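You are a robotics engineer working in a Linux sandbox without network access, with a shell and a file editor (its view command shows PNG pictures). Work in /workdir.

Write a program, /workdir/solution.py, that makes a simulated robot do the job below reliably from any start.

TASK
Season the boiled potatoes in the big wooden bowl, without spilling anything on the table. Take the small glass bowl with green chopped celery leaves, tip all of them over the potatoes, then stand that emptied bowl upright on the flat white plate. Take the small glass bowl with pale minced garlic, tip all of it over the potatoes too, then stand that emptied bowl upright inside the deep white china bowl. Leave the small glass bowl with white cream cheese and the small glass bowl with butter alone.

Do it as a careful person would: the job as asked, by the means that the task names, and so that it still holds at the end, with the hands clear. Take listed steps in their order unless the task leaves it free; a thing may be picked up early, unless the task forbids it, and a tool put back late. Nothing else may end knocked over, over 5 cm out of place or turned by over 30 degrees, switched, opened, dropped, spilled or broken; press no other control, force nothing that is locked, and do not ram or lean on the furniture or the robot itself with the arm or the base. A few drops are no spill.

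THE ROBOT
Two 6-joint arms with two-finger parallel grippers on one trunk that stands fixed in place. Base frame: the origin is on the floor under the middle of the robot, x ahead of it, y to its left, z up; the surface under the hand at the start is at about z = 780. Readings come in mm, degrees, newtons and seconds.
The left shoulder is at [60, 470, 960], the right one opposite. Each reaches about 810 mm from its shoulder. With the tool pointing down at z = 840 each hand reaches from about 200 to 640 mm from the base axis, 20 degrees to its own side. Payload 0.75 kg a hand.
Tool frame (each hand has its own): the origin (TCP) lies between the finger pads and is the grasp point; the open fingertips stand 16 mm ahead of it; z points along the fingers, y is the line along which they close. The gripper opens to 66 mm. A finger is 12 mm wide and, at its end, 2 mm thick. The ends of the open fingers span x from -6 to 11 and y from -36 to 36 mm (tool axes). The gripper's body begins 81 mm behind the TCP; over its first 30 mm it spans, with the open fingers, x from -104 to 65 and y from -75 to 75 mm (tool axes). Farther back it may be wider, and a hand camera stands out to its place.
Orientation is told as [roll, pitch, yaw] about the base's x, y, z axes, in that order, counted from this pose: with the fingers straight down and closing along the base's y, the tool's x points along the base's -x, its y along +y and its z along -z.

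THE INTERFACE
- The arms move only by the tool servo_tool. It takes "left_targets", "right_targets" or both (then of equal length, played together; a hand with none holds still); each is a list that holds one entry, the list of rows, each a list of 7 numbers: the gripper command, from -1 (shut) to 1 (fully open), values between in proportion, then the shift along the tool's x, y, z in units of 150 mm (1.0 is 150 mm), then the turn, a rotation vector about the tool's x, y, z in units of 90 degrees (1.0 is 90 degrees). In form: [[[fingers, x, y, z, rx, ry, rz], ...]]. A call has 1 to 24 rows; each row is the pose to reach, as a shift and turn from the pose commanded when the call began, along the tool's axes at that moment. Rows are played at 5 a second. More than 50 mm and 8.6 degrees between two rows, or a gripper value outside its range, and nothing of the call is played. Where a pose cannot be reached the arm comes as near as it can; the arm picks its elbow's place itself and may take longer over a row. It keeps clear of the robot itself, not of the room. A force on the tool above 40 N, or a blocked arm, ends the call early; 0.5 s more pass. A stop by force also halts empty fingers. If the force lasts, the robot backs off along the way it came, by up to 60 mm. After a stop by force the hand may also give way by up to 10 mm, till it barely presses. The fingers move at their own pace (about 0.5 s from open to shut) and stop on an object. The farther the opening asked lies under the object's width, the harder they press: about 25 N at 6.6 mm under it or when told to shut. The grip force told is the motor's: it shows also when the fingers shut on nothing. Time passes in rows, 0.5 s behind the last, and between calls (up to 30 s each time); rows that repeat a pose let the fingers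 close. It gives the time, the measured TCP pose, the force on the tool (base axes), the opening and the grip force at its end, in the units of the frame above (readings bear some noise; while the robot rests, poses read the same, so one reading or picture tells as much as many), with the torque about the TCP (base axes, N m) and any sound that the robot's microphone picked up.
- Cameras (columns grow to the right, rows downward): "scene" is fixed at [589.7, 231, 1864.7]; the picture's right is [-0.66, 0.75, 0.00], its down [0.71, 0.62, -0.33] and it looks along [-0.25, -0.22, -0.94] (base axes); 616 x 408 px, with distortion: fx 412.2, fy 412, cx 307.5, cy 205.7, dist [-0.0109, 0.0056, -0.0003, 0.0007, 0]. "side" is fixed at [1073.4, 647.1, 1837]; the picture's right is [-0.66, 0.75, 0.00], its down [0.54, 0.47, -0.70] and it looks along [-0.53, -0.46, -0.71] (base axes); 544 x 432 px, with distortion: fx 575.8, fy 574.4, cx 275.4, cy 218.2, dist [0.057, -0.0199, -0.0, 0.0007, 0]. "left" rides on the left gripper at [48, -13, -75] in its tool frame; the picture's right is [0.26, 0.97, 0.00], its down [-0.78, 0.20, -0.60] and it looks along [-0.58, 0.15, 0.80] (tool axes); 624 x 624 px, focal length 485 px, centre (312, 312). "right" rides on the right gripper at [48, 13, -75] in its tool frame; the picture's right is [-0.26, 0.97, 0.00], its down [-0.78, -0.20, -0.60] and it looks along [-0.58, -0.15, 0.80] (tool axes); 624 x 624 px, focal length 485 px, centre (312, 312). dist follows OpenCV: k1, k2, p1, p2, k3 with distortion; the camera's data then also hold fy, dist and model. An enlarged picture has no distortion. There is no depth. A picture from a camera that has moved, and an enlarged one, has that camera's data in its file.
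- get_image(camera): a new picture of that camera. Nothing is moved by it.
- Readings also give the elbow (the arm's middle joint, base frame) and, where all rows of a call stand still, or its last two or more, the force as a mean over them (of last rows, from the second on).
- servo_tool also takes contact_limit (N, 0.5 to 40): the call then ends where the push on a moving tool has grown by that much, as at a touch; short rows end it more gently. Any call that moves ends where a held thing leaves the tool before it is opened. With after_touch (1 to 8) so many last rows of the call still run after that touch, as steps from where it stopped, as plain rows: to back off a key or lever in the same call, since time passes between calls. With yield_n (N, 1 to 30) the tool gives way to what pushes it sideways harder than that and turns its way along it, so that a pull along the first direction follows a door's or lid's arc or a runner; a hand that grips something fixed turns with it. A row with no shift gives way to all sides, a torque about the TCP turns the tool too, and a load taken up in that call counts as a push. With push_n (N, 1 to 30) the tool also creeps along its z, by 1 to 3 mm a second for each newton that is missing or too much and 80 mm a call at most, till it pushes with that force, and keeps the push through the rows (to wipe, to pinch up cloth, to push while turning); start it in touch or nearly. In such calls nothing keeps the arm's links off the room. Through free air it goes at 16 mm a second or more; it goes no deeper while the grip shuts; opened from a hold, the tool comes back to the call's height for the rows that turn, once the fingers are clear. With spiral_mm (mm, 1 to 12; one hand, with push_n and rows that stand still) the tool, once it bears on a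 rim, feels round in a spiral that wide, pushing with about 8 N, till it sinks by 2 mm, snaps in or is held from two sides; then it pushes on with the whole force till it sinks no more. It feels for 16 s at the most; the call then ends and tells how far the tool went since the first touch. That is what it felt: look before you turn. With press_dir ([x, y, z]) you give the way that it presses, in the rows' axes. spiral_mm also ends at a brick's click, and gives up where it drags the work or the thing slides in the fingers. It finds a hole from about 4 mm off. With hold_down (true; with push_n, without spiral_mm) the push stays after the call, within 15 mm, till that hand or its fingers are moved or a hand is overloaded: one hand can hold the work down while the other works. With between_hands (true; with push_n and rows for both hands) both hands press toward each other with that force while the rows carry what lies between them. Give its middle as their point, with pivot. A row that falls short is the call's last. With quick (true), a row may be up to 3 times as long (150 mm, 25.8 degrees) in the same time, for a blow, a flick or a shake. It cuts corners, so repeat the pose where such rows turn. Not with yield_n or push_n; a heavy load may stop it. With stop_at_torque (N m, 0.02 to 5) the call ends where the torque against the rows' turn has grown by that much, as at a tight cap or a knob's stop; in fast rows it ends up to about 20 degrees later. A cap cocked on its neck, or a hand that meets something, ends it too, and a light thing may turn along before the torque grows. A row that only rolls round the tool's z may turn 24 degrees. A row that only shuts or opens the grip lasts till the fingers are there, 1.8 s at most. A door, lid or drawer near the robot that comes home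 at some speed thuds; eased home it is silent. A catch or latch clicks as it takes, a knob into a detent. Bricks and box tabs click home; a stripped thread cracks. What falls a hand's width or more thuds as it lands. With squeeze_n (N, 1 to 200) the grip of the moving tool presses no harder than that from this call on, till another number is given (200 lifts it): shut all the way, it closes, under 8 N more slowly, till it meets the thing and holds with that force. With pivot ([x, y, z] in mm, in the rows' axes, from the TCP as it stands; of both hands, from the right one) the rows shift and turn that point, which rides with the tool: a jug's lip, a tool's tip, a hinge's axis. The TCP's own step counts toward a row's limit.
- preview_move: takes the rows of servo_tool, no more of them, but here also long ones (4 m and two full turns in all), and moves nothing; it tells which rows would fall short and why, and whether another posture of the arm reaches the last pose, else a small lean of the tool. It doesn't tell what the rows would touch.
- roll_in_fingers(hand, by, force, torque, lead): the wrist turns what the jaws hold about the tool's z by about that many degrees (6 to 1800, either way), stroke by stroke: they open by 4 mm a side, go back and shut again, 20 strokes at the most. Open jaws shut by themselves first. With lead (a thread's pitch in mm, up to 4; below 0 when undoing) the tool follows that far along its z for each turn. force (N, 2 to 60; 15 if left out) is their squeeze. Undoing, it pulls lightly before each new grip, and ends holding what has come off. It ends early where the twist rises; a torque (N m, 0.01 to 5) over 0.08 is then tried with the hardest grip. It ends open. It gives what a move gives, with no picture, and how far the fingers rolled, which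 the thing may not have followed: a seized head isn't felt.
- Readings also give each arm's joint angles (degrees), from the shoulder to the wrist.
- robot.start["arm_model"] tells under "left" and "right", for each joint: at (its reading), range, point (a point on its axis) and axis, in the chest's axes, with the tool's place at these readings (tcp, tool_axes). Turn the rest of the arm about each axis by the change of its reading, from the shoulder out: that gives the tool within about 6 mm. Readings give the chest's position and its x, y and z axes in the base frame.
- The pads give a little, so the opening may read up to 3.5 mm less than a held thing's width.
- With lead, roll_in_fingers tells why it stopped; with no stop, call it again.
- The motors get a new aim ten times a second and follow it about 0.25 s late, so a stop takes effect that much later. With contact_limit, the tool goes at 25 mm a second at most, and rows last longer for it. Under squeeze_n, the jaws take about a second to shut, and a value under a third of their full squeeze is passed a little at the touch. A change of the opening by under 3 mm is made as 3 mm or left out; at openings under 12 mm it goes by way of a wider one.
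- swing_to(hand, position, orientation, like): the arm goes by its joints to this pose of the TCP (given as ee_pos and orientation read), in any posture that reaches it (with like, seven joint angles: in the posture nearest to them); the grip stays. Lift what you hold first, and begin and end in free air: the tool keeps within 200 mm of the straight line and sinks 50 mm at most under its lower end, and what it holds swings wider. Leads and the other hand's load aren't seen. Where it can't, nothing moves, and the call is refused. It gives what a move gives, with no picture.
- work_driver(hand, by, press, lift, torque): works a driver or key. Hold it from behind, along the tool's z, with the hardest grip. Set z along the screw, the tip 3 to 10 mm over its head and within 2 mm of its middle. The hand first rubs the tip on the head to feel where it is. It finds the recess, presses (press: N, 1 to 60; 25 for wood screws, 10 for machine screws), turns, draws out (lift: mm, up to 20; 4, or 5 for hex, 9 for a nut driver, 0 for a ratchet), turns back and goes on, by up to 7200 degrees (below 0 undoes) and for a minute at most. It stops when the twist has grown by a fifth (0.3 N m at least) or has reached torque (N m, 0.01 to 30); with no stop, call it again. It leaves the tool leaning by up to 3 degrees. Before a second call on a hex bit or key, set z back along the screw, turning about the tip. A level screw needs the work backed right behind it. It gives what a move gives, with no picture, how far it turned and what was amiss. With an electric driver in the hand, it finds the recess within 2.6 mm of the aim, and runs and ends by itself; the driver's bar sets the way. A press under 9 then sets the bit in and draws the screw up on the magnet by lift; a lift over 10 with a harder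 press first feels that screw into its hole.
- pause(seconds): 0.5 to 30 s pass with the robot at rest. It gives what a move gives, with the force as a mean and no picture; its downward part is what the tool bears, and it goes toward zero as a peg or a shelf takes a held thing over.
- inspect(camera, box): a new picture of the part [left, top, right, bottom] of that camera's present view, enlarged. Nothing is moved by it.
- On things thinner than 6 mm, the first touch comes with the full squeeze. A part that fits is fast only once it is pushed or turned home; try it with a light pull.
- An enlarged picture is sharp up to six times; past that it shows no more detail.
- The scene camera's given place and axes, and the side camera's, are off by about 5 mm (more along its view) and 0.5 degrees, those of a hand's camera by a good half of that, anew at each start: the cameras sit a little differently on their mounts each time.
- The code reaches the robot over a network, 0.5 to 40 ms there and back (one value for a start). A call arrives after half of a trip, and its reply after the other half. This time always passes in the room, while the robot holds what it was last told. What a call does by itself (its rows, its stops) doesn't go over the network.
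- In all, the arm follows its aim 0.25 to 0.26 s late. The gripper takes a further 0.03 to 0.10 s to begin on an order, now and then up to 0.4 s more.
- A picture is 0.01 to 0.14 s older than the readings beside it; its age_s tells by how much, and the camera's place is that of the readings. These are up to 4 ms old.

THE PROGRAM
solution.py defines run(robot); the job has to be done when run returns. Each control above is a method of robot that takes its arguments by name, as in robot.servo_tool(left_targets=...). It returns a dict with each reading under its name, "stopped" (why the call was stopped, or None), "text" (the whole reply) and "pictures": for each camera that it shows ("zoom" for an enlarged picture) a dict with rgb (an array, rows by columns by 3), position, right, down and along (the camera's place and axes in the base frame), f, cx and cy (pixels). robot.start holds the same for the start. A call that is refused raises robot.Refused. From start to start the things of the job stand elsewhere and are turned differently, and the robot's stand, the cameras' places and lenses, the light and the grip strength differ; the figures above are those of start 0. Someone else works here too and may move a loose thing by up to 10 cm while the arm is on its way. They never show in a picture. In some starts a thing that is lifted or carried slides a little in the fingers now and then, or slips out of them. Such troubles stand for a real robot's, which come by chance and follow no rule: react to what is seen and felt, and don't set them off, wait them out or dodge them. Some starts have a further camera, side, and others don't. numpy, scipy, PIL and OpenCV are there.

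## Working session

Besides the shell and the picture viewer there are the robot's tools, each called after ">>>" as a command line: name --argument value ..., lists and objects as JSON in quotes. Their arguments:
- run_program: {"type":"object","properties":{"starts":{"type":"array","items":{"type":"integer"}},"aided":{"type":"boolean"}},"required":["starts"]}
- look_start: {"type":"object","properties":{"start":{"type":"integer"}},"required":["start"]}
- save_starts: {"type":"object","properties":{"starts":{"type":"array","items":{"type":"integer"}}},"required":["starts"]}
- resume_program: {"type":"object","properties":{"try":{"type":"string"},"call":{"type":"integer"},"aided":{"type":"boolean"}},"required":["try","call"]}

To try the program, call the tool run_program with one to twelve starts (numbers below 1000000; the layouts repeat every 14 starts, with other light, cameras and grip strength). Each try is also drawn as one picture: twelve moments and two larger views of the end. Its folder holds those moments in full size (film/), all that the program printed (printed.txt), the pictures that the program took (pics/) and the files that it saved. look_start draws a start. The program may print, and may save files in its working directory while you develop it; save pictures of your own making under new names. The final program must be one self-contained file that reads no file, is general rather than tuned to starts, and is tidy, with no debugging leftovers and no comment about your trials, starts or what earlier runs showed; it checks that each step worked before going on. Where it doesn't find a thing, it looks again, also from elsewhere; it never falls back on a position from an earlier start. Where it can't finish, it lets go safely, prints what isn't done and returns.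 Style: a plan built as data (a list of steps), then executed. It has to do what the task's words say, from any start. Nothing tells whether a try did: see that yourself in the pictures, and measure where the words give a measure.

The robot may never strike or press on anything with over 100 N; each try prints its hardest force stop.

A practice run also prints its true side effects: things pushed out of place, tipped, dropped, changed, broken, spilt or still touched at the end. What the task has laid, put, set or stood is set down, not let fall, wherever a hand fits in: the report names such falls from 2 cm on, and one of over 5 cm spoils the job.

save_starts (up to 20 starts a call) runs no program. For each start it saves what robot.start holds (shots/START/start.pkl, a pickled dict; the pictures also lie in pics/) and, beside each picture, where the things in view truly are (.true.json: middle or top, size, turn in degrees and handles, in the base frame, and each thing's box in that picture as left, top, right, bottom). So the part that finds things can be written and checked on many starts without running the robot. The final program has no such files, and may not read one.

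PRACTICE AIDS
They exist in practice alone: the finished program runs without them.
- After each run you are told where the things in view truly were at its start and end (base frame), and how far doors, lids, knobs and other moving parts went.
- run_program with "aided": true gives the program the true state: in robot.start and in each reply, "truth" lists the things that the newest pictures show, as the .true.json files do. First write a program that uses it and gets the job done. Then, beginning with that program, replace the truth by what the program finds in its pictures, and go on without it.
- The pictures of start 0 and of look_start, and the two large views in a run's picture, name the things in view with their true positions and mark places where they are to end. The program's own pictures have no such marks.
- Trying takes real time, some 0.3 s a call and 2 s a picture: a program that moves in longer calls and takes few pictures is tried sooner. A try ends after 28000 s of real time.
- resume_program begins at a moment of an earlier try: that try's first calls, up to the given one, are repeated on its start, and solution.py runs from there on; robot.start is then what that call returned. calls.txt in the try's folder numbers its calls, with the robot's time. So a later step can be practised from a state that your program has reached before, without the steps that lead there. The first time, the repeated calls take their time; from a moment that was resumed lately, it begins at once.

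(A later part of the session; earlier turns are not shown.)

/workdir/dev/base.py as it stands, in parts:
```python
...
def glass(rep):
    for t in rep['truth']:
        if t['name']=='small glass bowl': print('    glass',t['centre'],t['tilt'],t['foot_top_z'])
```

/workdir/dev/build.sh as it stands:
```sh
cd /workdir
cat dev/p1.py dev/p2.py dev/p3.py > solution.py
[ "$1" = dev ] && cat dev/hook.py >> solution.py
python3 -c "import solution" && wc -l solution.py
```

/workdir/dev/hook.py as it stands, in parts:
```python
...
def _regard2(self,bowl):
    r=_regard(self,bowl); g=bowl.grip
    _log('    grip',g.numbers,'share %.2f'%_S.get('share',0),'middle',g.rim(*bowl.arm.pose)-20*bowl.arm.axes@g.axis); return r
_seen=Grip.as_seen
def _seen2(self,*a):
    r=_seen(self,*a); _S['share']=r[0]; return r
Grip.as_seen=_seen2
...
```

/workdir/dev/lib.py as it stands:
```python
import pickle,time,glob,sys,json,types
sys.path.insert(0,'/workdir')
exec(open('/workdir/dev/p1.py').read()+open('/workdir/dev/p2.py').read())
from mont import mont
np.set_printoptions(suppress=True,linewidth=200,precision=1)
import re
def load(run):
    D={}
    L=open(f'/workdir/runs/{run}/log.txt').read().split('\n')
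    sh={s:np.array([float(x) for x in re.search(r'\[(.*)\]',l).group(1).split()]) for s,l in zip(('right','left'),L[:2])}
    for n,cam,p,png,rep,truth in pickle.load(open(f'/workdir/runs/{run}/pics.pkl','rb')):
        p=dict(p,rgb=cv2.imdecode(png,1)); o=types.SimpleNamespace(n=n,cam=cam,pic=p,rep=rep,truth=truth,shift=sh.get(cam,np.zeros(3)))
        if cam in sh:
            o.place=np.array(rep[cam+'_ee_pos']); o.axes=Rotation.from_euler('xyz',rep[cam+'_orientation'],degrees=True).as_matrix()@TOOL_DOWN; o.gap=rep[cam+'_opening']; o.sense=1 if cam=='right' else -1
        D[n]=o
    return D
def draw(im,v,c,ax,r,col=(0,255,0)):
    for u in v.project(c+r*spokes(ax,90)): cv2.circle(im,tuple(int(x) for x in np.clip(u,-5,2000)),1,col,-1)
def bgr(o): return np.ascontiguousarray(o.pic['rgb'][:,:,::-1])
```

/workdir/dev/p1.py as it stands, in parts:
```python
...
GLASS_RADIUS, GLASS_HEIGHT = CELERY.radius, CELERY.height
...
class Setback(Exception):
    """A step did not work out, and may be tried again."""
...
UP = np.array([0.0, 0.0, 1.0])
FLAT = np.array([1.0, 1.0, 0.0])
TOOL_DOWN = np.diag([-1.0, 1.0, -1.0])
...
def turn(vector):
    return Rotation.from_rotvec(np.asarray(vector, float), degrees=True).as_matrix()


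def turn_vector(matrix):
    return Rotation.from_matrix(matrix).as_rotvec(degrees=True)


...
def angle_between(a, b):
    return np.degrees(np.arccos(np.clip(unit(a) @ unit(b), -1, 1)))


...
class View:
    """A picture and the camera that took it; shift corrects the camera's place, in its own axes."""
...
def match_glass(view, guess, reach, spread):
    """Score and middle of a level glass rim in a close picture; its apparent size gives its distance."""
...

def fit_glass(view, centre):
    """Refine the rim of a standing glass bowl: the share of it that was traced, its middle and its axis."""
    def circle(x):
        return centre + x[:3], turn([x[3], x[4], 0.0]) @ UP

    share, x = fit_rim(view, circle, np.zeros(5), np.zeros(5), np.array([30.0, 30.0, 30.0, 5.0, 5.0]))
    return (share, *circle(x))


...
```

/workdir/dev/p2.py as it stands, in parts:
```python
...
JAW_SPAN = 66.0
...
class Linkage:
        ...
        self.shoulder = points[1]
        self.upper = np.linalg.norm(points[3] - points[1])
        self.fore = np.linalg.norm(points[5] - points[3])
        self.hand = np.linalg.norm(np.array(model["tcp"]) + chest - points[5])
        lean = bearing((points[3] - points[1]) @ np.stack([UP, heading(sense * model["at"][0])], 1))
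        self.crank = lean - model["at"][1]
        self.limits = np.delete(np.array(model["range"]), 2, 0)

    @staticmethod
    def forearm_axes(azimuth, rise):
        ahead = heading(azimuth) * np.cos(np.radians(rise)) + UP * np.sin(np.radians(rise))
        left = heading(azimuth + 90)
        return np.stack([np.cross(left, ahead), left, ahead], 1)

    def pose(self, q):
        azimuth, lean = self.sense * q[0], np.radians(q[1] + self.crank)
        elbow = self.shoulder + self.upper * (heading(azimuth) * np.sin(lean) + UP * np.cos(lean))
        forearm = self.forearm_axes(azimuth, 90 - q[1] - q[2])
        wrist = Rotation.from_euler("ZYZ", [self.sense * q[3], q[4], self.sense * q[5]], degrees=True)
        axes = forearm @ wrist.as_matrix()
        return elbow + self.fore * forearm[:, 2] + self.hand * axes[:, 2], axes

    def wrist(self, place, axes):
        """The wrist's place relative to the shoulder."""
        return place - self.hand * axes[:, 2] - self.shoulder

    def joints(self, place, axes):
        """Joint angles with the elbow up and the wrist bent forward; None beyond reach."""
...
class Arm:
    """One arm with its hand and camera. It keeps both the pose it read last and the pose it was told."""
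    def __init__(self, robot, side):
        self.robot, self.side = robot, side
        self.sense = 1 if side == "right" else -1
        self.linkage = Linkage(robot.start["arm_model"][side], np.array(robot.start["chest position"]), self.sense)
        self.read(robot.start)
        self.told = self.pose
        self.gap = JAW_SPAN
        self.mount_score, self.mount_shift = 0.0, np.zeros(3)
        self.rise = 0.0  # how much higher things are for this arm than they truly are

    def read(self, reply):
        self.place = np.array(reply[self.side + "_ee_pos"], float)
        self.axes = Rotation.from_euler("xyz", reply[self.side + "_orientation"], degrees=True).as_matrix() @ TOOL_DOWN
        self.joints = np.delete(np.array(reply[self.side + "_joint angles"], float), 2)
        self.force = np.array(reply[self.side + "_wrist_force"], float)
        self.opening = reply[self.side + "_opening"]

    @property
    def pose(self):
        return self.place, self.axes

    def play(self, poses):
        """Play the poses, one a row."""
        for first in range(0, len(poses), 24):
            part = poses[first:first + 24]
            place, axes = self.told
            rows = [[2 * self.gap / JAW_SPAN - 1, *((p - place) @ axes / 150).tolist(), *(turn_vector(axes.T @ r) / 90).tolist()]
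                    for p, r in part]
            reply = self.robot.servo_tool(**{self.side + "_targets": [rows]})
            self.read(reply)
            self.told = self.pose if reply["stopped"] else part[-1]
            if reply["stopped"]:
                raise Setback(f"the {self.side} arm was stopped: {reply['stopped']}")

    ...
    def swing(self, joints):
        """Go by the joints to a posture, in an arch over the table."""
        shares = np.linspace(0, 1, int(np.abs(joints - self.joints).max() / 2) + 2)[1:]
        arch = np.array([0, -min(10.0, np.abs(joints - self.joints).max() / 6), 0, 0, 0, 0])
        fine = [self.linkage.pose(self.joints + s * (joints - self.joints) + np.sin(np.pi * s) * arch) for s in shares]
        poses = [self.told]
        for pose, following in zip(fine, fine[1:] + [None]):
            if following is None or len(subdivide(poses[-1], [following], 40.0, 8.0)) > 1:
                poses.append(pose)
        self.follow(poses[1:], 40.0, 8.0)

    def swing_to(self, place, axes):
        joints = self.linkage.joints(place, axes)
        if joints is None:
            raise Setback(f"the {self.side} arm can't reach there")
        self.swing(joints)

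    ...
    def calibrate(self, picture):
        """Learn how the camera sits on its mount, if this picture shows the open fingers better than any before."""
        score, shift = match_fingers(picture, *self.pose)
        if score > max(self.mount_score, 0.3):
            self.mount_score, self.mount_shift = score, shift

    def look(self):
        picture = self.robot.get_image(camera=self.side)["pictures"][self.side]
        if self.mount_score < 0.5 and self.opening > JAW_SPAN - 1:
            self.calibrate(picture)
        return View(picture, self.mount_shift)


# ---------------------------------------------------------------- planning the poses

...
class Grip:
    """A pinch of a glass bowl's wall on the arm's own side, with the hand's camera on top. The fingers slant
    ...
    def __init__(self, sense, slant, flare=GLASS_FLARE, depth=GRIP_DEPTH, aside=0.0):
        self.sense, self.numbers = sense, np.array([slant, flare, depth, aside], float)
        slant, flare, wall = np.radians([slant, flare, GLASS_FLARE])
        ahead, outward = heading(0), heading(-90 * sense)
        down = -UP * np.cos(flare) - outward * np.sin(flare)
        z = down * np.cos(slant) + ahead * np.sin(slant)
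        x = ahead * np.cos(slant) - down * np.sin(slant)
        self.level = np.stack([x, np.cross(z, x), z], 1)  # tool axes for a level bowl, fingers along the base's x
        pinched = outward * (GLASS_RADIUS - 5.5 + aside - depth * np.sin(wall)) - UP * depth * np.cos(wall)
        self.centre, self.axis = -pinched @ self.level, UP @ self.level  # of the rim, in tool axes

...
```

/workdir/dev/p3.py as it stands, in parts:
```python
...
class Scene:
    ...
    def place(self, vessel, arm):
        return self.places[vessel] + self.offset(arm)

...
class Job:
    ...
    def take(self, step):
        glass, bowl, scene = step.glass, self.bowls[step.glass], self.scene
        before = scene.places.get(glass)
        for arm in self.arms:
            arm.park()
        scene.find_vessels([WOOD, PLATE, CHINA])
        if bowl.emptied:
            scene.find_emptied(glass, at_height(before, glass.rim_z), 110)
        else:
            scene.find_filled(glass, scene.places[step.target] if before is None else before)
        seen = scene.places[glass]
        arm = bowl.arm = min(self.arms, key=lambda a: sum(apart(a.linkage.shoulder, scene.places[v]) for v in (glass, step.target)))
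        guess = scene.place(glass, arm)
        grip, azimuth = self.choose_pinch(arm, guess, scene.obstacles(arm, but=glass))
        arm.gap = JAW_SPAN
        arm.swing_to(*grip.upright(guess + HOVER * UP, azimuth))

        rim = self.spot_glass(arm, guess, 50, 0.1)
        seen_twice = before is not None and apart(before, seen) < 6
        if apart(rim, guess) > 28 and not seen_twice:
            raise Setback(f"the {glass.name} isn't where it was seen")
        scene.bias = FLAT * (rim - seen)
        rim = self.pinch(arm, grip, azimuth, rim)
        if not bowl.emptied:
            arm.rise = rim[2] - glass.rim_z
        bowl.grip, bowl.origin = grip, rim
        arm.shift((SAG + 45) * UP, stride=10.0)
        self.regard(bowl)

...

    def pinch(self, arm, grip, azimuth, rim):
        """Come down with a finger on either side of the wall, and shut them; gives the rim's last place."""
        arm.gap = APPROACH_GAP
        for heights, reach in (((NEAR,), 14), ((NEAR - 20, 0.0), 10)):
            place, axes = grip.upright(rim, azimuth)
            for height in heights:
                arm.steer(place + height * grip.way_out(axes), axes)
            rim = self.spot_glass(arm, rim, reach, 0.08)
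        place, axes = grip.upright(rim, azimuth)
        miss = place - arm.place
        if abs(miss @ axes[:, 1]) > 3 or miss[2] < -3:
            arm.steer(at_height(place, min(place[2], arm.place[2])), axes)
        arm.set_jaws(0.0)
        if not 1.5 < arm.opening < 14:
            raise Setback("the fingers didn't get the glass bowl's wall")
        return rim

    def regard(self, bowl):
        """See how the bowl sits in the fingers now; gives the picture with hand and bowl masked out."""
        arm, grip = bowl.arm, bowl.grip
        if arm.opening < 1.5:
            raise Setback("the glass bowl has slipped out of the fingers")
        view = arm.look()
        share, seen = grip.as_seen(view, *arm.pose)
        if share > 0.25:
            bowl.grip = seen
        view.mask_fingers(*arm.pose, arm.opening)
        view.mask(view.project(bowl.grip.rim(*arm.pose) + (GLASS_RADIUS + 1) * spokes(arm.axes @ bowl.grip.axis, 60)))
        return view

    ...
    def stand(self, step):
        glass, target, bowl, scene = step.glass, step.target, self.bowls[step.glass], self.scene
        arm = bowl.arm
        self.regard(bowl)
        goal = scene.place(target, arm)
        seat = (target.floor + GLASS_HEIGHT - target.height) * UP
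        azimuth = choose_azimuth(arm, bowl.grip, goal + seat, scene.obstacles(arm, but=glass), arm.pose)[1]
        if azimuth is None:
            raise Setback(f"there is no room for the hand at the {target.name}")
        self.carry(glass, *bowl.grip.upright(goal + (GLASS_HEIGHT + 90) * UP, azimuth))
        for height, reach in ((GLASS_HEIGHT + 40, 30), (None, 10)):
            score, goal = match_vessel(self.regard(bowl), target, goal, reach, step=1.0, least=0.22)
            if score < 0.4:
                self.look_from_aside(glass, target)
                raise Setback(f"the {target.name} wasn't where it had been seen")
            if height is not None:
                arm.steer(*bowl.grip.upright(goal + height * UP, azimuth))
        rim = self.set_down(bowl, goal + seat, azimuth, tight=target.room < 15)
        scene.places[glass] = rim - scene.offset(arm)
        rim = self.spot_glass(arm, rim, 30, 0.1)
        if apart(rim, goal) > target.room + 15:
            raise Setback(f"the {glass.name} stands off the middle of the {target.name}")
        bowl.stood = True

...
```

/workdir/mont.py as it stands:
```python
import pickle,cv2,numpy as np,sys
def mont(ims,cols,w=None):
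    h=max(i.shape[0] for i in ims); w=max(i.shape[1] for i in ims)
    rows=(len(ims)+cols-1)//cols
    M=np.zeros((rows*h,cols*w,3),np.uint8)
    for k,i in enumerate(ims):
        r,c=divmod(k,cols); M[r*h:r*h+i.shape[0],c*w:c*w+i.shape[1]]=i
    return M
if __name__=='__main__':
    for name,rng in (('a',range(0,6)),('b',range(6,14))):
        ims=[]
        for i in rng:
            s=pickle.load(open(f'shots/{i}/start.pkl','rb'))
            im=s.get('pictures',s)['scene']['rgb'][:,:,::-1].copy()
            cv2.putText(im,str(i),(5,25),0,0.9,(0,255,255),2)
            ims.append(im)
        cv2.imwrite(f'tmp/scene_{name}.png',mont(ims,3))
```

View /workdir/tmp/a.png

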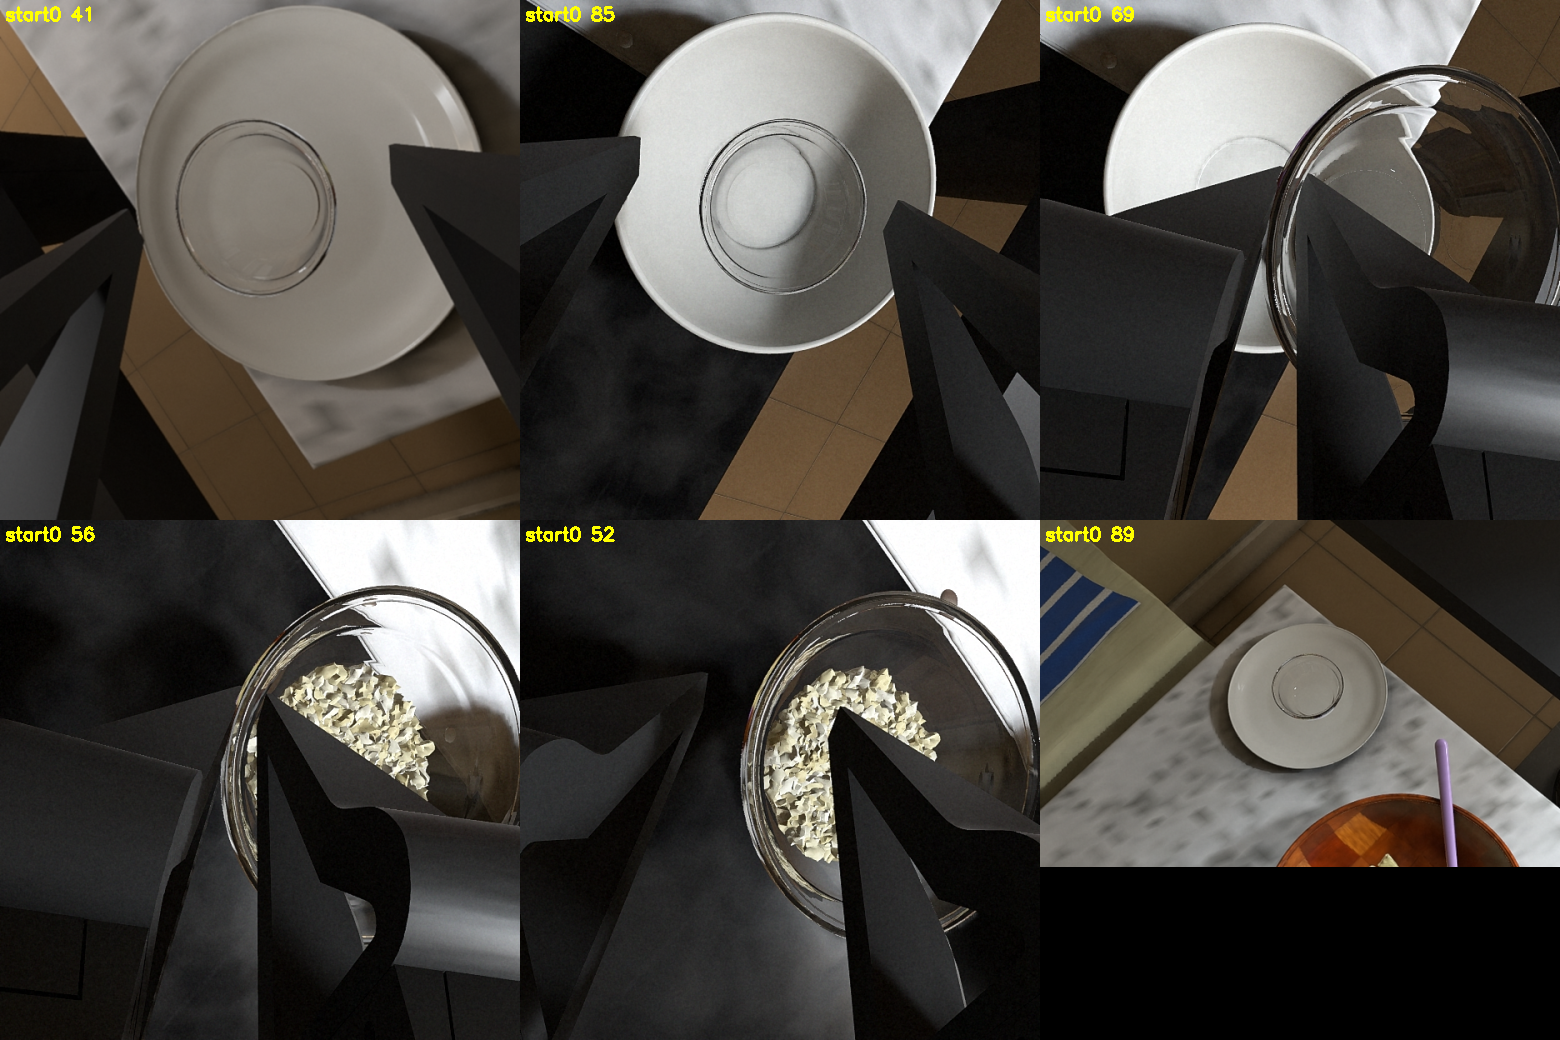

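```bash
cd /workdir; cat > dev/t6.py <<'E'
exec(open('/workdir/dev/lib.py').read())
for i in [1,2,3,4,5,6,7,8,9,10,11,13]:
    d=pickle.load(open(f'runs/004_start{i}/data.pkl','rb')); s=pickle.load(open(f'shots/{i}/start.pkl','rb'))
    for k,side in((7,'right'),(9,'left')):
        a=Arm(types.SimpleNamespace(start=s),side); a.calibrate(s['pictures'][side]); R=[]
        for tag,p,rep in d['pics'][k:k+2]:
            v=View(p,a.mount_shift); G=[np.array(t['centre']) for t in rep['truth'] if t['name']=='small glass bowl']
            tr=min(G,key=lambda g:np.linalg.norm(g-v.place))+[0,0,20]
            sc,c=match_glass(v,tr,30,0.1); sh,c,ax=fit_glass(v,c)
            w=np.cross(ax,UP); fix=turn(np.degrees(w))
            R.append((sh,c-tr,np.degrees(np.arcsin(ax))[:2],v.place,c,fix))
        f=R[0][5]; cc=[r[3]+f@(r[4]-r[3]) for r in R]
        print(i,side[0],'%.2f %.2f'%(R[0][0],R[1][0]),R[0][2],R[1][2],'err',R[1][1],'raw diff',R[1][4]-R[0][4],'fixed diff',cc[1]-cc[0])
E
python3 dev/t6.py
```

```text
1 r 0.77 0.64 [ 1.6 -0.5] [ 3.2 -1.6] err [ 4.4 -1.4 -0.7] raw diff [ 0.4 -5.7 -3.2] fixed diff [-1.3 -5.2 -3.2]
1 l 0.71 0.42 [2.5 2.5] [-2.  -2.6] err [ 3.4  3.  12.7] raw diff [5.8 8.7 8.6] fixed diff [2.6 5.4 9.2]
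2 r 0.80 0.53 [ 0.7 -2.5] [ 1.1 -0.9] err [-1.8  2.5 -2.1] raw diff [0.8 0.7 1.4] fixed diff [-0.   3.5  1.3]
2 l 0.94 0.62 [ 1.6 -0.7] [1.6 1. ] err [-1.4  3.4 -4.4] raw diff [-0.3 -1.8 -1.6] fixed diff [-2.1 -1.  -1.7]
3 r 0.73 0.53 [0.3 2.5] [2.8 0.4] err [-5.1 -4.4 -9. ] raw diff [-3.6  3.5  0.3] fixed diff [-3.9  0.8  0.3]
3 l 0.83 0.53 [-0.2  1.2] [1.6 1.7] err [2.9 2.  4. ] raw diff [ 0.3  2.8 -0.4] fixed diff [ 0.5  1.4 -0.3]
4 r 0.82 0.68 [ 3.4 -2.1] [ 3.6 -2.1] err [ 2.6 -2.7 -2.6] raw diff [ 1.5 -3.6 -0.5] fixed diff [-2.5 -1.2 -0.3]
4 l 0.99 0.72 [-1.6  2.4] [-1.1  2.1] err [ 5.5  2.4 -0.9] raw diff [-1.6  4.5 -3.3] fixed diff [ 0.1  1.9 -3. ]
5 r 0.72 0.67 [ 5.8 -2. ] [ 6.  -1.9] err [-4.7  2.5 -2. ] raw diff [ 4.9 -0.1  0. ] fixed diff [-2.   2.2  0.1]
5 l 0.97 0.56 [ 0.8 -0.5] [ 2.8 -2. ] err [-3.9  1.4 -2.6] raw diff [-0.3 -1.4  0. ] fixed diff [-1.2 -0.9  0. ]
6 r 0.69 0.65 [0.3 0.6] [ 0.8 -0.1] err [ 3.6 -1.3 -3.2] raw diff [-2.2 -1.1 -2. ] fixed diff [-2.5 -1.7 -2. ]
6 l 1.00 0.53 [-1.3  0.3] [-1.   4.4] err [ 2.7  3.8 -2.2] raw diff [-2.8  1.2  0.2] fixed diff [-1.3  0.9  0.3]
7 r 0.72 0.62 [ 1.9 -2.2] [ 3.5 -3.5] err [ 4.7 -6.   6.3] raw diff [ 1.2 -4.3 -0.6] fixed diff [-0.7 -2.1 -0.5]
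7 l 1.00 0.70 [ 1.9 -0.6] [2.2 0.5] err [-4.9 -2.8 -5.5] raw diff [ 0.4 -2.6 -1.2] fixed diff [-1.6 -2.  -1.3]
8 r 0.75 0.53 [-3.   1.3] [-1.5  1.7] err [-2.   2.  -6.8] raw diff [-3.6  0.8 -2.5] fixed diff [-0.7 -0.4 -2.4]
8 l 0.86 0.61 [-2.9 -2.4] [-2.  -1.8] err [ -3.9   6.1 -16.4] raw diff [-6.  -3.6 -2.7] fixed diff [-2.9 -1.2 -2.1]
9 r 0.68 0.53 [1.  0.2] [-1.6 -1.5] err [ 2.1 -4.3  0.1] raw diff [-1.4 -5.5 -1.2] fixed diff [-2.5 -5.8 -1.2]
9 l 0.82 0.57 [0.4 2.4] [0.7 2.4] err [1.4 2.5 2.4] raw diff [ 0.3  5.6 -0.5] fixed diff [-0.2  2.9 -0.2]
10 r 0.81 0.53 [ 0.3 -3.4] [ 0.2 -2.5] err [ 2.7 -4.1  6. ] raw diff [ 1.8 -4.5  0.7] fixed diff [ 1.5 -0.9  1. ]
10 l 0.91 0.73 [ 1.2 -0.2] [ 1.6 -0.1] err [-3.7  0.3 -2.6] raw diff [ 0.1 -0.7 -0.4] fixed diff [-1.1 -0.4 -0.5]
11 r 0.69 0.57 [2.1 1.7] [3.2 0.8] err [-4.9  1.4 -3.6] raw diff [-0.5  1.3 -1.7] fixed diff [-2.5 -0.4 -1.8]
11 l 0.97 0.70 [ 0.8 -1.4] [ 0.2 -1.5] err [-3.6  3.9 -6.9] raw diff [-1.1 -2.1 -0.8] fixed diff [-1.9 -0.7 -0.8]
13 r 0.72 0.57 [-1.7 -1.4] [ 0.1 -0.8] err [ 1.  -1.6 -5.1] raw diff [-1.5  0.7 -1.6] fixed diff [ 0.2  2.1 -1.5]
13 l 0.94 0.60 [-2.4  1.1] [-0.  1.] err [ 2.1  2.3 -1. ] raw diff [-1.4  0.9 -1.4] fixed diff [ 1.  -0.2 -1.2]
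```

```bash
cd /workdir; python3 - <<'E'
p=open('dev/p1.py').read()
p=p.replace('''def fit_glass(view, centre):
    """Refine the rim of a standing glass bowl: the share of it that was traced, its middle and its axis."""''','''def fit_glass(view, centre, slack):
    """Refine the rim of a standing glass bowl: the share of it that was traced, its middle and its axis.
    Its height (mm) and tilt (degrees) stay about within slack."""''')
p=p.replace("np.array([30.0, 30.0, 30.0, 5.0, 5.0]))","np.array([30.0, 30.0, slack, slack, slack]))")
open('dev/p1.py','w').write(p)

p=open('dev/p2.py').read()
p=p.replace('''        self.read(robot.start)
        self.told = self.pose
''','''        self.trim = np.eye(3)  # turn from the hand's axes as they are read to its true ones
        self.read(robot.start)
        self.told = self.pose
''')
p=p.replace('''degrees=True).as_matrix() @ TOOL_DOWN
''','''degrees=True).as_matrix() @ TOOL_DOWN @ self.trim
''')
p=p.replace('''            rows = [[2 * self.gap / JAW_SPAN - 1, *((p - place) @ axes / 150).tolist(), *(turn_vector(axes.T @ r) / 90).tolist()]
                    for p, r in part]
''','''            rows = [[2 * self.gap / JAW_SPAN - 1, *(self.trim @ axes.T @ (p - place) / 150).tolist(),
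                     *(self.trim @ turn_vector(axes.T @ r) / 90).tolist()] for p, r in part]
''')
p=p.replace('''        fine = [self.linkage.pose(self.joints + s * (joints - self.joints) + np.sin(np.pi * s) * arch) for s in shares]
''','''        fine = [self.linkage.pose(self.joints + s * (joints - self.joints) + np.sin(np.pi * s) * arch) for s in shares]
        fine = [(place, axes @ self.trim) for place, axes in fine]
''')
p=p.replace("joints = self.linkage.joints(place, axes)\n        if joints is None","joints = self.linkage.joints(place, axes @ self.trim.T)\n        if joints is None")
old=p[p.index('    def look(self):'):p.index('# ---------------------------------------------------------------- planning')]
new='''    def level(self, seen_up):
        """Correct the hand's axes by a thing that stands upright but looks tilted; gives the correcting turn."""
        correction = turn(np.degrees(np.cross(seen_up, UP)))
        change = self.axes.T @ correction @ self.axes
        self.trim, self.axes, self.told = self.trim @ change, self.axes @ change, (self.told[0], self.told[1] @ change)
        return correction

    def look(self):
        picture = dict(self.robot.get_image(camera=self.side)["pictures"][self.side])
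        correction = self.axes @ self.trim @ self.axes.T
        picture["position"] = self.place + correction @ (picture["position"] - self.place)
        picture.update({axis: correction @ picture[axis] for axis in ("right", "down", "along")})
        if self.mount_score < 0.5 and self.opening > JAW_SPAN - 1:
            self.calibrate(picture)
        return View(picture, self.mount_shift)


'''
p=p.replace(old,new)
open('dev/p2.py','w').write(p)

p=open('dev/p3.py').read()
p=p.replace('''        rim = self.spot_glass(arm, guess, 50, 0.1)
        seen_twice''','''        rim, axis = self.spot_glass(arm, guess, 50)
        seen_twice''')
p=p.replace('''        scene.bias = FLAT * (rim - seen)
        rim = self.pinch(arm, grip, azimuth, rim)
        if not bowl.emptied:
            arm.rise = rim[2] - glass.rim_z
        bowl.grip, bowl.origin = grip, rim
''','''        rim = arm.place + arm.level(axis) @ (rim - arm.place)
        rim = self.pinch(arm, grip, azimuth, rim)
        scene.bias = FLAT * (rim - seen)
        if not bowl.emptied:
            arm.rise = rim[2] - glass.rim_z
        bowl.grip, bowl.origin = Grip(arm.sense, grip.slant, depth=rim[2] - arm.place[2]), rim
''')
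old=p[p.index('    @staticmethod\n    def spot_glass'):p.index('    def pinch(self')]
new='''    @staticmethod
    def spot_glass(arm, guess, reach, height_known=False):
        """The middle and axis of a standing glass bowl's rim, as the hand's camera shows it."""
        view = arm.look()
        score, centre = match_glass(view, guess, reach, 0.0 if height_known else 0.12)
        share, centre, axis = fit_glass(view, centre, 0.4 if height_known else 8.0)
        if score < 0.2 or share < 0.25 or angle_between(axis, UP) > 14:
            raise Setback("no upright glass bowl shows under the hand")
        return centre, axis

'''
p=p.replace(old,new)
p=p.replace("rim = self.spot_glass(arm, rim, reach, 0.08)","rim = self.spot_glass(arm, rim, reach, height_known=True)[0]")
p=p.replace("rim = self.spot_glass(arm, rim, 30, 0.1)","rim = self.spot_glass(arm, rim, 30)[0]")
p=p.replace('''        if share > 0.25:
            bowl.grip = seen
''','''        if share > 0.25 and (np.abs(seen.numbers - grip.numbers) > [9, 6, 6, 3]).any():
            bowl.grip = seen
''')
p=p.replace("for height, reach in ((GLASS_HEIGHT + 40, 30), (None, 10)):","for height, reach in ((GLASS_HEIGHT + max(12, 60 - target.height), 30), (None, 10)):")
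open('dev/p3.py','w').write(p)
p=open('dev/p2.py').read()
p=p.replace('''        self.sense, self.numbers = sense, np.array([slant, flare, depth, aside], float)
''','''        self.sense, self.slant, self.depth = sense, slant, depth
        self.numbers = np.array([slant, flare, depth, aside], float)
''').replace('''    @property
    def depth(self):
        return self.numbers[2]

''','')
open('dev/p2.py','w').write(p)
p=open('dev/hook.py').read()
p=p.replace("_S['share']=r[0]; return r","_S['share']=r[0]; _S['seen']=r[1].numbers; return r").replace("'share %.2f'%_S.get('share',0),","'seen',_S.get('seen'),'share %.2f'%_S.get('share',0),")
open('dev/hook.py','w').write(p)
E
sh dev/build.sh dev
```

```text
1127 solution.py
```

>>> run_program --starts '[20,21,22,23,24,25]' --aided true

```text
start 20: the program ran to its end; ended at 140 s after 88 calls; force stops 0; side effects: none; picture: runs/007_start20/film.png
truly, at the start (base frame, mm): small glass bowl middle [550.0, -180.0, 801.0], turned -90.0 degrees; wooden bowl middle [530.0, 50.0, 822.0], turned -90.0 degrees; side plate middle [395.0, -190.0, 790.0], turned -90.0 degrees; small glass bowl middle [534.0, 372.0, 801.0], turned -26.0 degrees; serving dish middle [361.0, 325.0, 814.0], turned -64.0 degrees; serving spoon middle [434.0, 46.0, 845.0], turned -134.0 degrees; potato piece middle [481.0, 48.0, 815.0], turned -97.0 degrees; potato piece middle [457.0, 61.0, 798.0], turned -89.0 degrees; potato piece middle [487.0, -9.0, 800.0], turned -90.0 degrees; potato piece middle [473.0, 31.0, 798.0], turned -93.0 degrees; potato piece middle [509.0, 10.0, 814.0], turned -89.0 degrees; potato piece middle [504.0, -25.0, 801.0], turned -92.0 degrees; potato piece middle [494.0, 12.0, 794.0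], turned -98.0 degrees; potato piece middle [531.0, -11.0, 814.0], turned -83.0 degrees; potato piece middle [498.0, 29.0, 794.0], turned -89.0 degrees; potato piece middle [513.0, 50.0, 811.0], turned -85.0 degrees
truly, at the end (base frame, mm): small glass bowl middle [393.0, -170.0, 807.0], turned -103.0 degrees; wooden bowl middle [530.0, 50.0, 822.0], turned -90.0 degrees; side plate middle [395.0, -190.0, 790.0], turned -90.0 degrees; small glass bowl middle [364.0, 323.0, 809.0], turned -27.0 degrees; serving dish middle [366.0, 331.0, 814.0], turned -60.0 degrees; dish cloth middle [601.0, -651.0, 769.0], its own corners [[434.0, -523.0, 769.0], [471.0, -807.0, 769.0], [759.0, -775.0, 769.0], [721.0, -490.0, 770.0]], 100% lying open; teaspoon middle [620.0, 750.0, 787.0], turned -78.0 degrees
truly, parts that move: kitchen scale tare button slides from 0 (shut) to 2 (open) mm: -0 at the start, -0 to -0 on the way, -0 at the end
Both bowls are emptied over the potatoes and stand in their places.

start 21: the program ran to its end; ended at 135 s after 89 calls; force stops 0; side effects: none; picture: runs/007_start21/film.png
truly, at the start (base frame, mm): small glass bowl middle [600.0, -230.0, 801.0], turned -90.0 degrees; wooden bowl middle [580.0, 0.0, 822.0], turned -90.0 degrees; side plate middle [445.0, -240.0, 790.0], turned -90.0 degrees; small glass bowl middle [588.0, 363.0, 801.0], turned -141.0 degrees; serving dish middle [407.0, 279.0, 814.0], turned -162.0 degrees; serving spoon middle [484.0, -4.0, 845.0], turned -134.0 degrees; potato piece middle [507.0, 11.0, 798.0], turned -89.0 degrees; potato piece middle [521.0, 25.0, 795.0], turned -89.0 degrees; potato piece middle [531.0, -3.0, 815.0], turned -97.0 degrees; potato piece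 middle [522.0, -20.0, 798.0], turned -93.0 degrees; potato piece middle [532.0, 5.0, 796.0], turned -92.0 degrees; potato piece middle [570.0, 45.0, 814.0], turned -86.0 degrees; potato piece middle [552.0, 24.0, 797.0], turned -91.0 degrees; potato piece middle [563.0, 0.0, 811.0], turned -85.0 degrees
truly, at the end (base frame, mm): small glass bowl middle [448.0, -234.0, 807.0], turned -68.0 degrees; wooden bowl middle [580.0, 0.0, 822.0], turned -90.0 degrees; side plate middle [445.0, -240.0, 790.0], turned -90.0 degrees; small glass bowl middle [406.0, 278.0, 809.0], turned -160.0 degrees; serving dish middle [410.0, 285.0, 814.0], turned -161.0 degrees; teaspoon middle [670.0, 700.0, 787.0], turned -78.0 degrees; dish cloth middle [651.0, -701.0, 769.0], its own corners [[484.0, -573.0, 769.0], [521.0, -858.0, 769.0], [809.0, -825.0, 769.0], [771.0, -540.0, 770.0]], 100% lying open
truly, parts that move: kitchen scale tare button slides from 0 (shut) to 2 (open) mm: -0 at the start, -0 to -0 on the way, -0 at the end
Both bowls are emptied over the potatoes and stand in their places.

start 22: the program ran to its end; ended at 140 s after 91 calls; force stops 0; side effects: none; picture: runs/007_start22/film.png
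truly, at the start (base frame, mm): small glass bowl middle [600.0, -180.0, 801.0], turned -90.0 degrees; wooden bowl middle [580.0, 50.0, 822.0], turned -90.0 degrees; side plate middle [445.0, -190.0, 790.0], turned -90.0 degrees; small glass bowl middle [593.0, 293.0, 801.0], turned -13.0 degrees; serving dish middle [410.0, 364.0, 814.0], turned 73.0 degrees; serving spoon middle [484.0, 46.0, 845.0], turned -134.0 degrees; potato piece middle [507.0, 61.0, 798.0], turned -89.0 degrees; potato piece middle [531.0, 48.0, 815.0], turned -97.0 degrees; potato piece middle [521.0, 75.0, 795.0], turned -89.0 degrees; potato piece middle [570.0, 95.0, 814.0], turned -86.0 degrees; potato piece middle [523.0, 31.0, 798.0], turned -93.0 degrees; potato piece middle [552.0, 74.0, 797.0], turned -91.0 degrees; potato piece middle [563.0, 50.0, 811.0], turned -85.0 degrees; potato piece middle [537.0, -9.0, 800.0], turned -90.0 degrees; potato piece middle [554.0, -25.0, 801.0], turned -92.0 degrees; potato piece middle [559.0, 10.0, 814.0], turned -89.0 degrees
truly, at the end (base frame, mm): small glass bowl middle [446.0, -192.0, 807.0], turned -59.0 degrees; wooden bowl middle [580.0, 50.0, 822.0], turned -90.0 degrees; side plate middle [445.0, -190.0, 790.0], turned -90.0 degrees; small glass bowl middle [407.0, 367.0, 809.0], turned -9.0 degrees; serving dish middle [412.0, 371.0, 814.0], turned 75.0 degrees; dish cloth middle [651.0, -651.0, 769.0], its own corners [[484.0, -523.0, 769.0], [521.0, -807.0, 769.0], [809.0, -775.0, 769.0], [771.0, -490.0, 770.0]], 100% lying open; teaspoon middle [670.0, 750.0, 787.0], turned -78.0 degrees
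Both bowls are emptied over the potatoes and stand in their places.

start 23: the program ran to its end; ended at 147 s after 90 calls; force stops 0; side effects: none; picture: runs/007_start23/film.png
truly, at the start (base frame, mm): small glass bowl middle [550.0, -230.0, 801.0], turned -90.0 degrees; wooden bowl middle [530.0, 0.0, 822.0], turned -90.0 degrees; side plate middle [395.0, -240.0, 790.0], turned -90.0 degrees; small glass bowl middle [530.0, 257.0, 801.0], turned 130.0 degrees; serving dish middle [380.0, 240.0, 814.0], turned -90.0 degrees; serving spoon middle [434.0, -4.0, 845.0], turned -134.0 degrees; potato piece middle [457.0, 11.0, 798.0], turned -89.0 degrees; potato piece middle [487.0, -60.0, 800.0], turned -90.0 degrees; potato piece middle [504.0, -75.0, 801.0], turned -92.0 degrees; potato piece middle [481.0, -3.0, 815.0], turned -97.0 degrees; potato piece middle [509.0, -40.0, 814.0], turned -89.0 degrees; potato piece middle [471.0, 25.0, 795.0], turned -89.0 degrees; potato piece middle [472.0, -20.0, 798.0], turned -93.0 degrees; potato piece middle [539.0, -93.0, 807.0], turned -90.0 degrees; potato piece middle [531.0, -61.0, 814.0], turned -83.0 degrees; potato piece middle [494.0, -38.0, 794.0], turned -98.0 degrees
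truly, at the end (base frame, mm): small glass bowl middle [395.0, -239.0, 807.0], turned -84.0 degrees; wooden bowl middle [530.0, 0.0, 822.0], turned -90.0 degrees; side plate middle [395.0, -240.0, 790.0], turned -90.0 degrees; small glass bowl middle [379.0, 240.0, 809.0], turned 118.0 degrees; serving dish middle [384.0, 246.0, 814.0], turned -91.0 degrees; dish cloth middle [601.0, -701.0, 769.0], its own corners [[434.0, -573.0, 769.0], [471.0, -858.0, 769.0], [759.0, -825.0, 769.0], [721.0, -540.0, 770.0]], 100% lying open
Both bowls are emptied over the potatoes and stand in their places.

start 24: the program ran to its end; ended at 135 s after 90 calls; force stops 0; side effects: none; picture: runs/007_start24/film.png
truly, at the start (base frame, mm): small glass bowl middle [600.0, -230.0, 801.0], turned -90.0 degrees; wooden bowl middle [580.0, 0.0, 822.0], turned -90.0 degrees; side plate middle [426.0, -287.0, 790.0], turned -102.0 degrees; small glass bowl middle [584.0, 313.0, 801.0], turned 74.0 degrees; serving dish middle [417.0, 321.0, 814.0], turned 1.0 degrees; serving spoon middle [484.0, -4.0, 845.0], turned -134.0 degrees; potato piece middle [507.0, 11.0, 798.0], turned -89.0 degrees; potato piece middle [521.0, 25.0, 795.0], turned -89.0 degrees; potato piece middle [531.0, -3.0, 815.0], turned -97.0 degrees; potato piece middle [522.0, -20.0, 798.0], turned -93.0 degrees; potato piece middle [570.0, 45.0, 814.0], turned -86.0 degrees; potato piece middle [552.0, 24.0, 797.0], turned -91.0 degrees; potato piece middle [563.0, 0.0, 811.0], turned -85.0 degrees; potato piece middle [559.0, -40.0, 814.0], turned -89.0 degrees; potato piece middle [537.0, -60.0, 800.0], turned -90.0 degrees
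truly, at the end (base frame, mm): small glass bowl middle [432.0, -292.0, 807.0], turned -83.0 degrees; wooden bowl middle [580.0, 0.0, 822.0], turned -90.0 degrees; side plate middle [426.0, -287.0, 790.0], turned -102.0 degrees; small glass bowl middle [419.0, 319.0, 809.0], turned 71.0 degrees; serving dish middle [420.0, 328.0, 814.0], turned 2.0 degrees; teaspoon middle [670.0, 700.0, 787.0], turned -78.0 degrees; dish cloth middle [651.0, -701.0, 769.0], its own corners [[484.0, -573.0, 769.0], [521.0, -858.0, 769.0], [809.0, -825.0, 769.0], [771.0, -540.0, 770.0]], 100% lying open
Both bowls are emptied over the potatoes and stand in their places.

start 25: the program ran to its end; ended at 112 s after 85 calls; force stops 0; side effects: herb bowl is still touched; picture: runs/007_start25/film.png
truly, at the start (base frame, mm): small glass bowl middle [600.0, -180.0, 801.0], turned -90.0 degrees; wooden bowl middle [580.0, 50.0, 822.0], turned -90.0 degrees; side plate middle [445.0, -190.0, 790.0], turned -90.0 degrees; small glass bowl middle [590.0, 359.0, 801.0], turned -176.0 degrees; serving dish middle [428.0, 317.0, 814.0], turned -56.0 degrees; serving spoon middle [484.0, 46.0, 845.0], turned -134.0 degrees; potato piece middle [507.0, 61.0, 798.0], turned -89.0 degrees; potato piece middle [531.0, 47.0, 815.0], turned -97.0 degrees; potato piece middle [570.0, 95.0, 814.0], turned -86.0 degrees; potato piece middle [523.0, 30.0, 798.0], turned -93.0 degrees; potato piece middle [552.0, 74.0, 797.0], turned -91.0 degrees; potato piece middle [563.0, 50.0, 811.0], turned -85.0 degrees; dish cloth middle [651.0, -651.0, 769.0], its own corners [[484.0, -523.0, 769.0], [521.0, -808.0, 769.0], [809.0, -775.0, 769.0], [771.0, -490.0, 770.0]],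 100% lying open; potato piece middle [584.0, 72.0, 809.0], turned -97.0 degrees; potato piece middle [548.0, 28.0, 794.0], turned -89.0 degrees; potato piece middle [559.0, 10.0, 814.0], turned -89.0 degrees
truly, at the end (base frame, mm): small glass bowl middle [607.0, -172.0, 805.0], turned -105.0 degrees; wooden bowl middle [580.0, 50.0, 822.0], turned -90.0 degrees; side plate middle [445.0, -190.0, 790.0], turned -90.0 degrees; small glass bowl middle [590.0, 359.0, 801.0], turned -176.0 degrees; serving dish middle [428.0, 317.0, 814.0], turned -56.0 degrees; potato piece middle [589.0, -43.0, 807.0], turned -90.0 degrees; potato piece middle [598.0, -31.0, 802.0], turned -95.0 degrees; potato piece middle [637.0, -18.0, 812.0], turned -89.0 degrees; potato piece middle [554.0, -25.0, 801.0], turned -92.0 degrees; potato piece middle [606.0, -9.0, 816.0], turned -77.0 degrees; potato piece middle [570.0, -16.0, 793.0], turned -90.0 degrees; potato piece middle [581.0, -11.0, 814.0], turned -84.0 degrees; potato piece middle [634.0, 1.0, 797.0], turned -70.0 degrees; potato piece middle [537.0, -10.0, 800.0], turned -90.0 degrees; potato piece middle [590.0, 12.0, 814.0], turned -91.0 degrees; potato piece middle [628.0, 17.0, 792.0], turned -73.0 degrees
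Trouble: the glass bowl met something too soon.
Trouble: the glass bowl met something too soon.
Trouble: the glass bowl met something too soon.
Trouble: the glass bowl met something too soon.
Trouble: the glass bowl met something too soon.
Trouble: the glass bowl met something too soon.
Trouble: the glass bowl met something too soon.
Not done: stand the celery bowl on the plate; take the garlic bowl; tip the garlic over the potatoes; stand the garlic bowl in the china bowl; see that the celery bowl is still on the plate; see that the garlic bowl is still in the china bowl.
```

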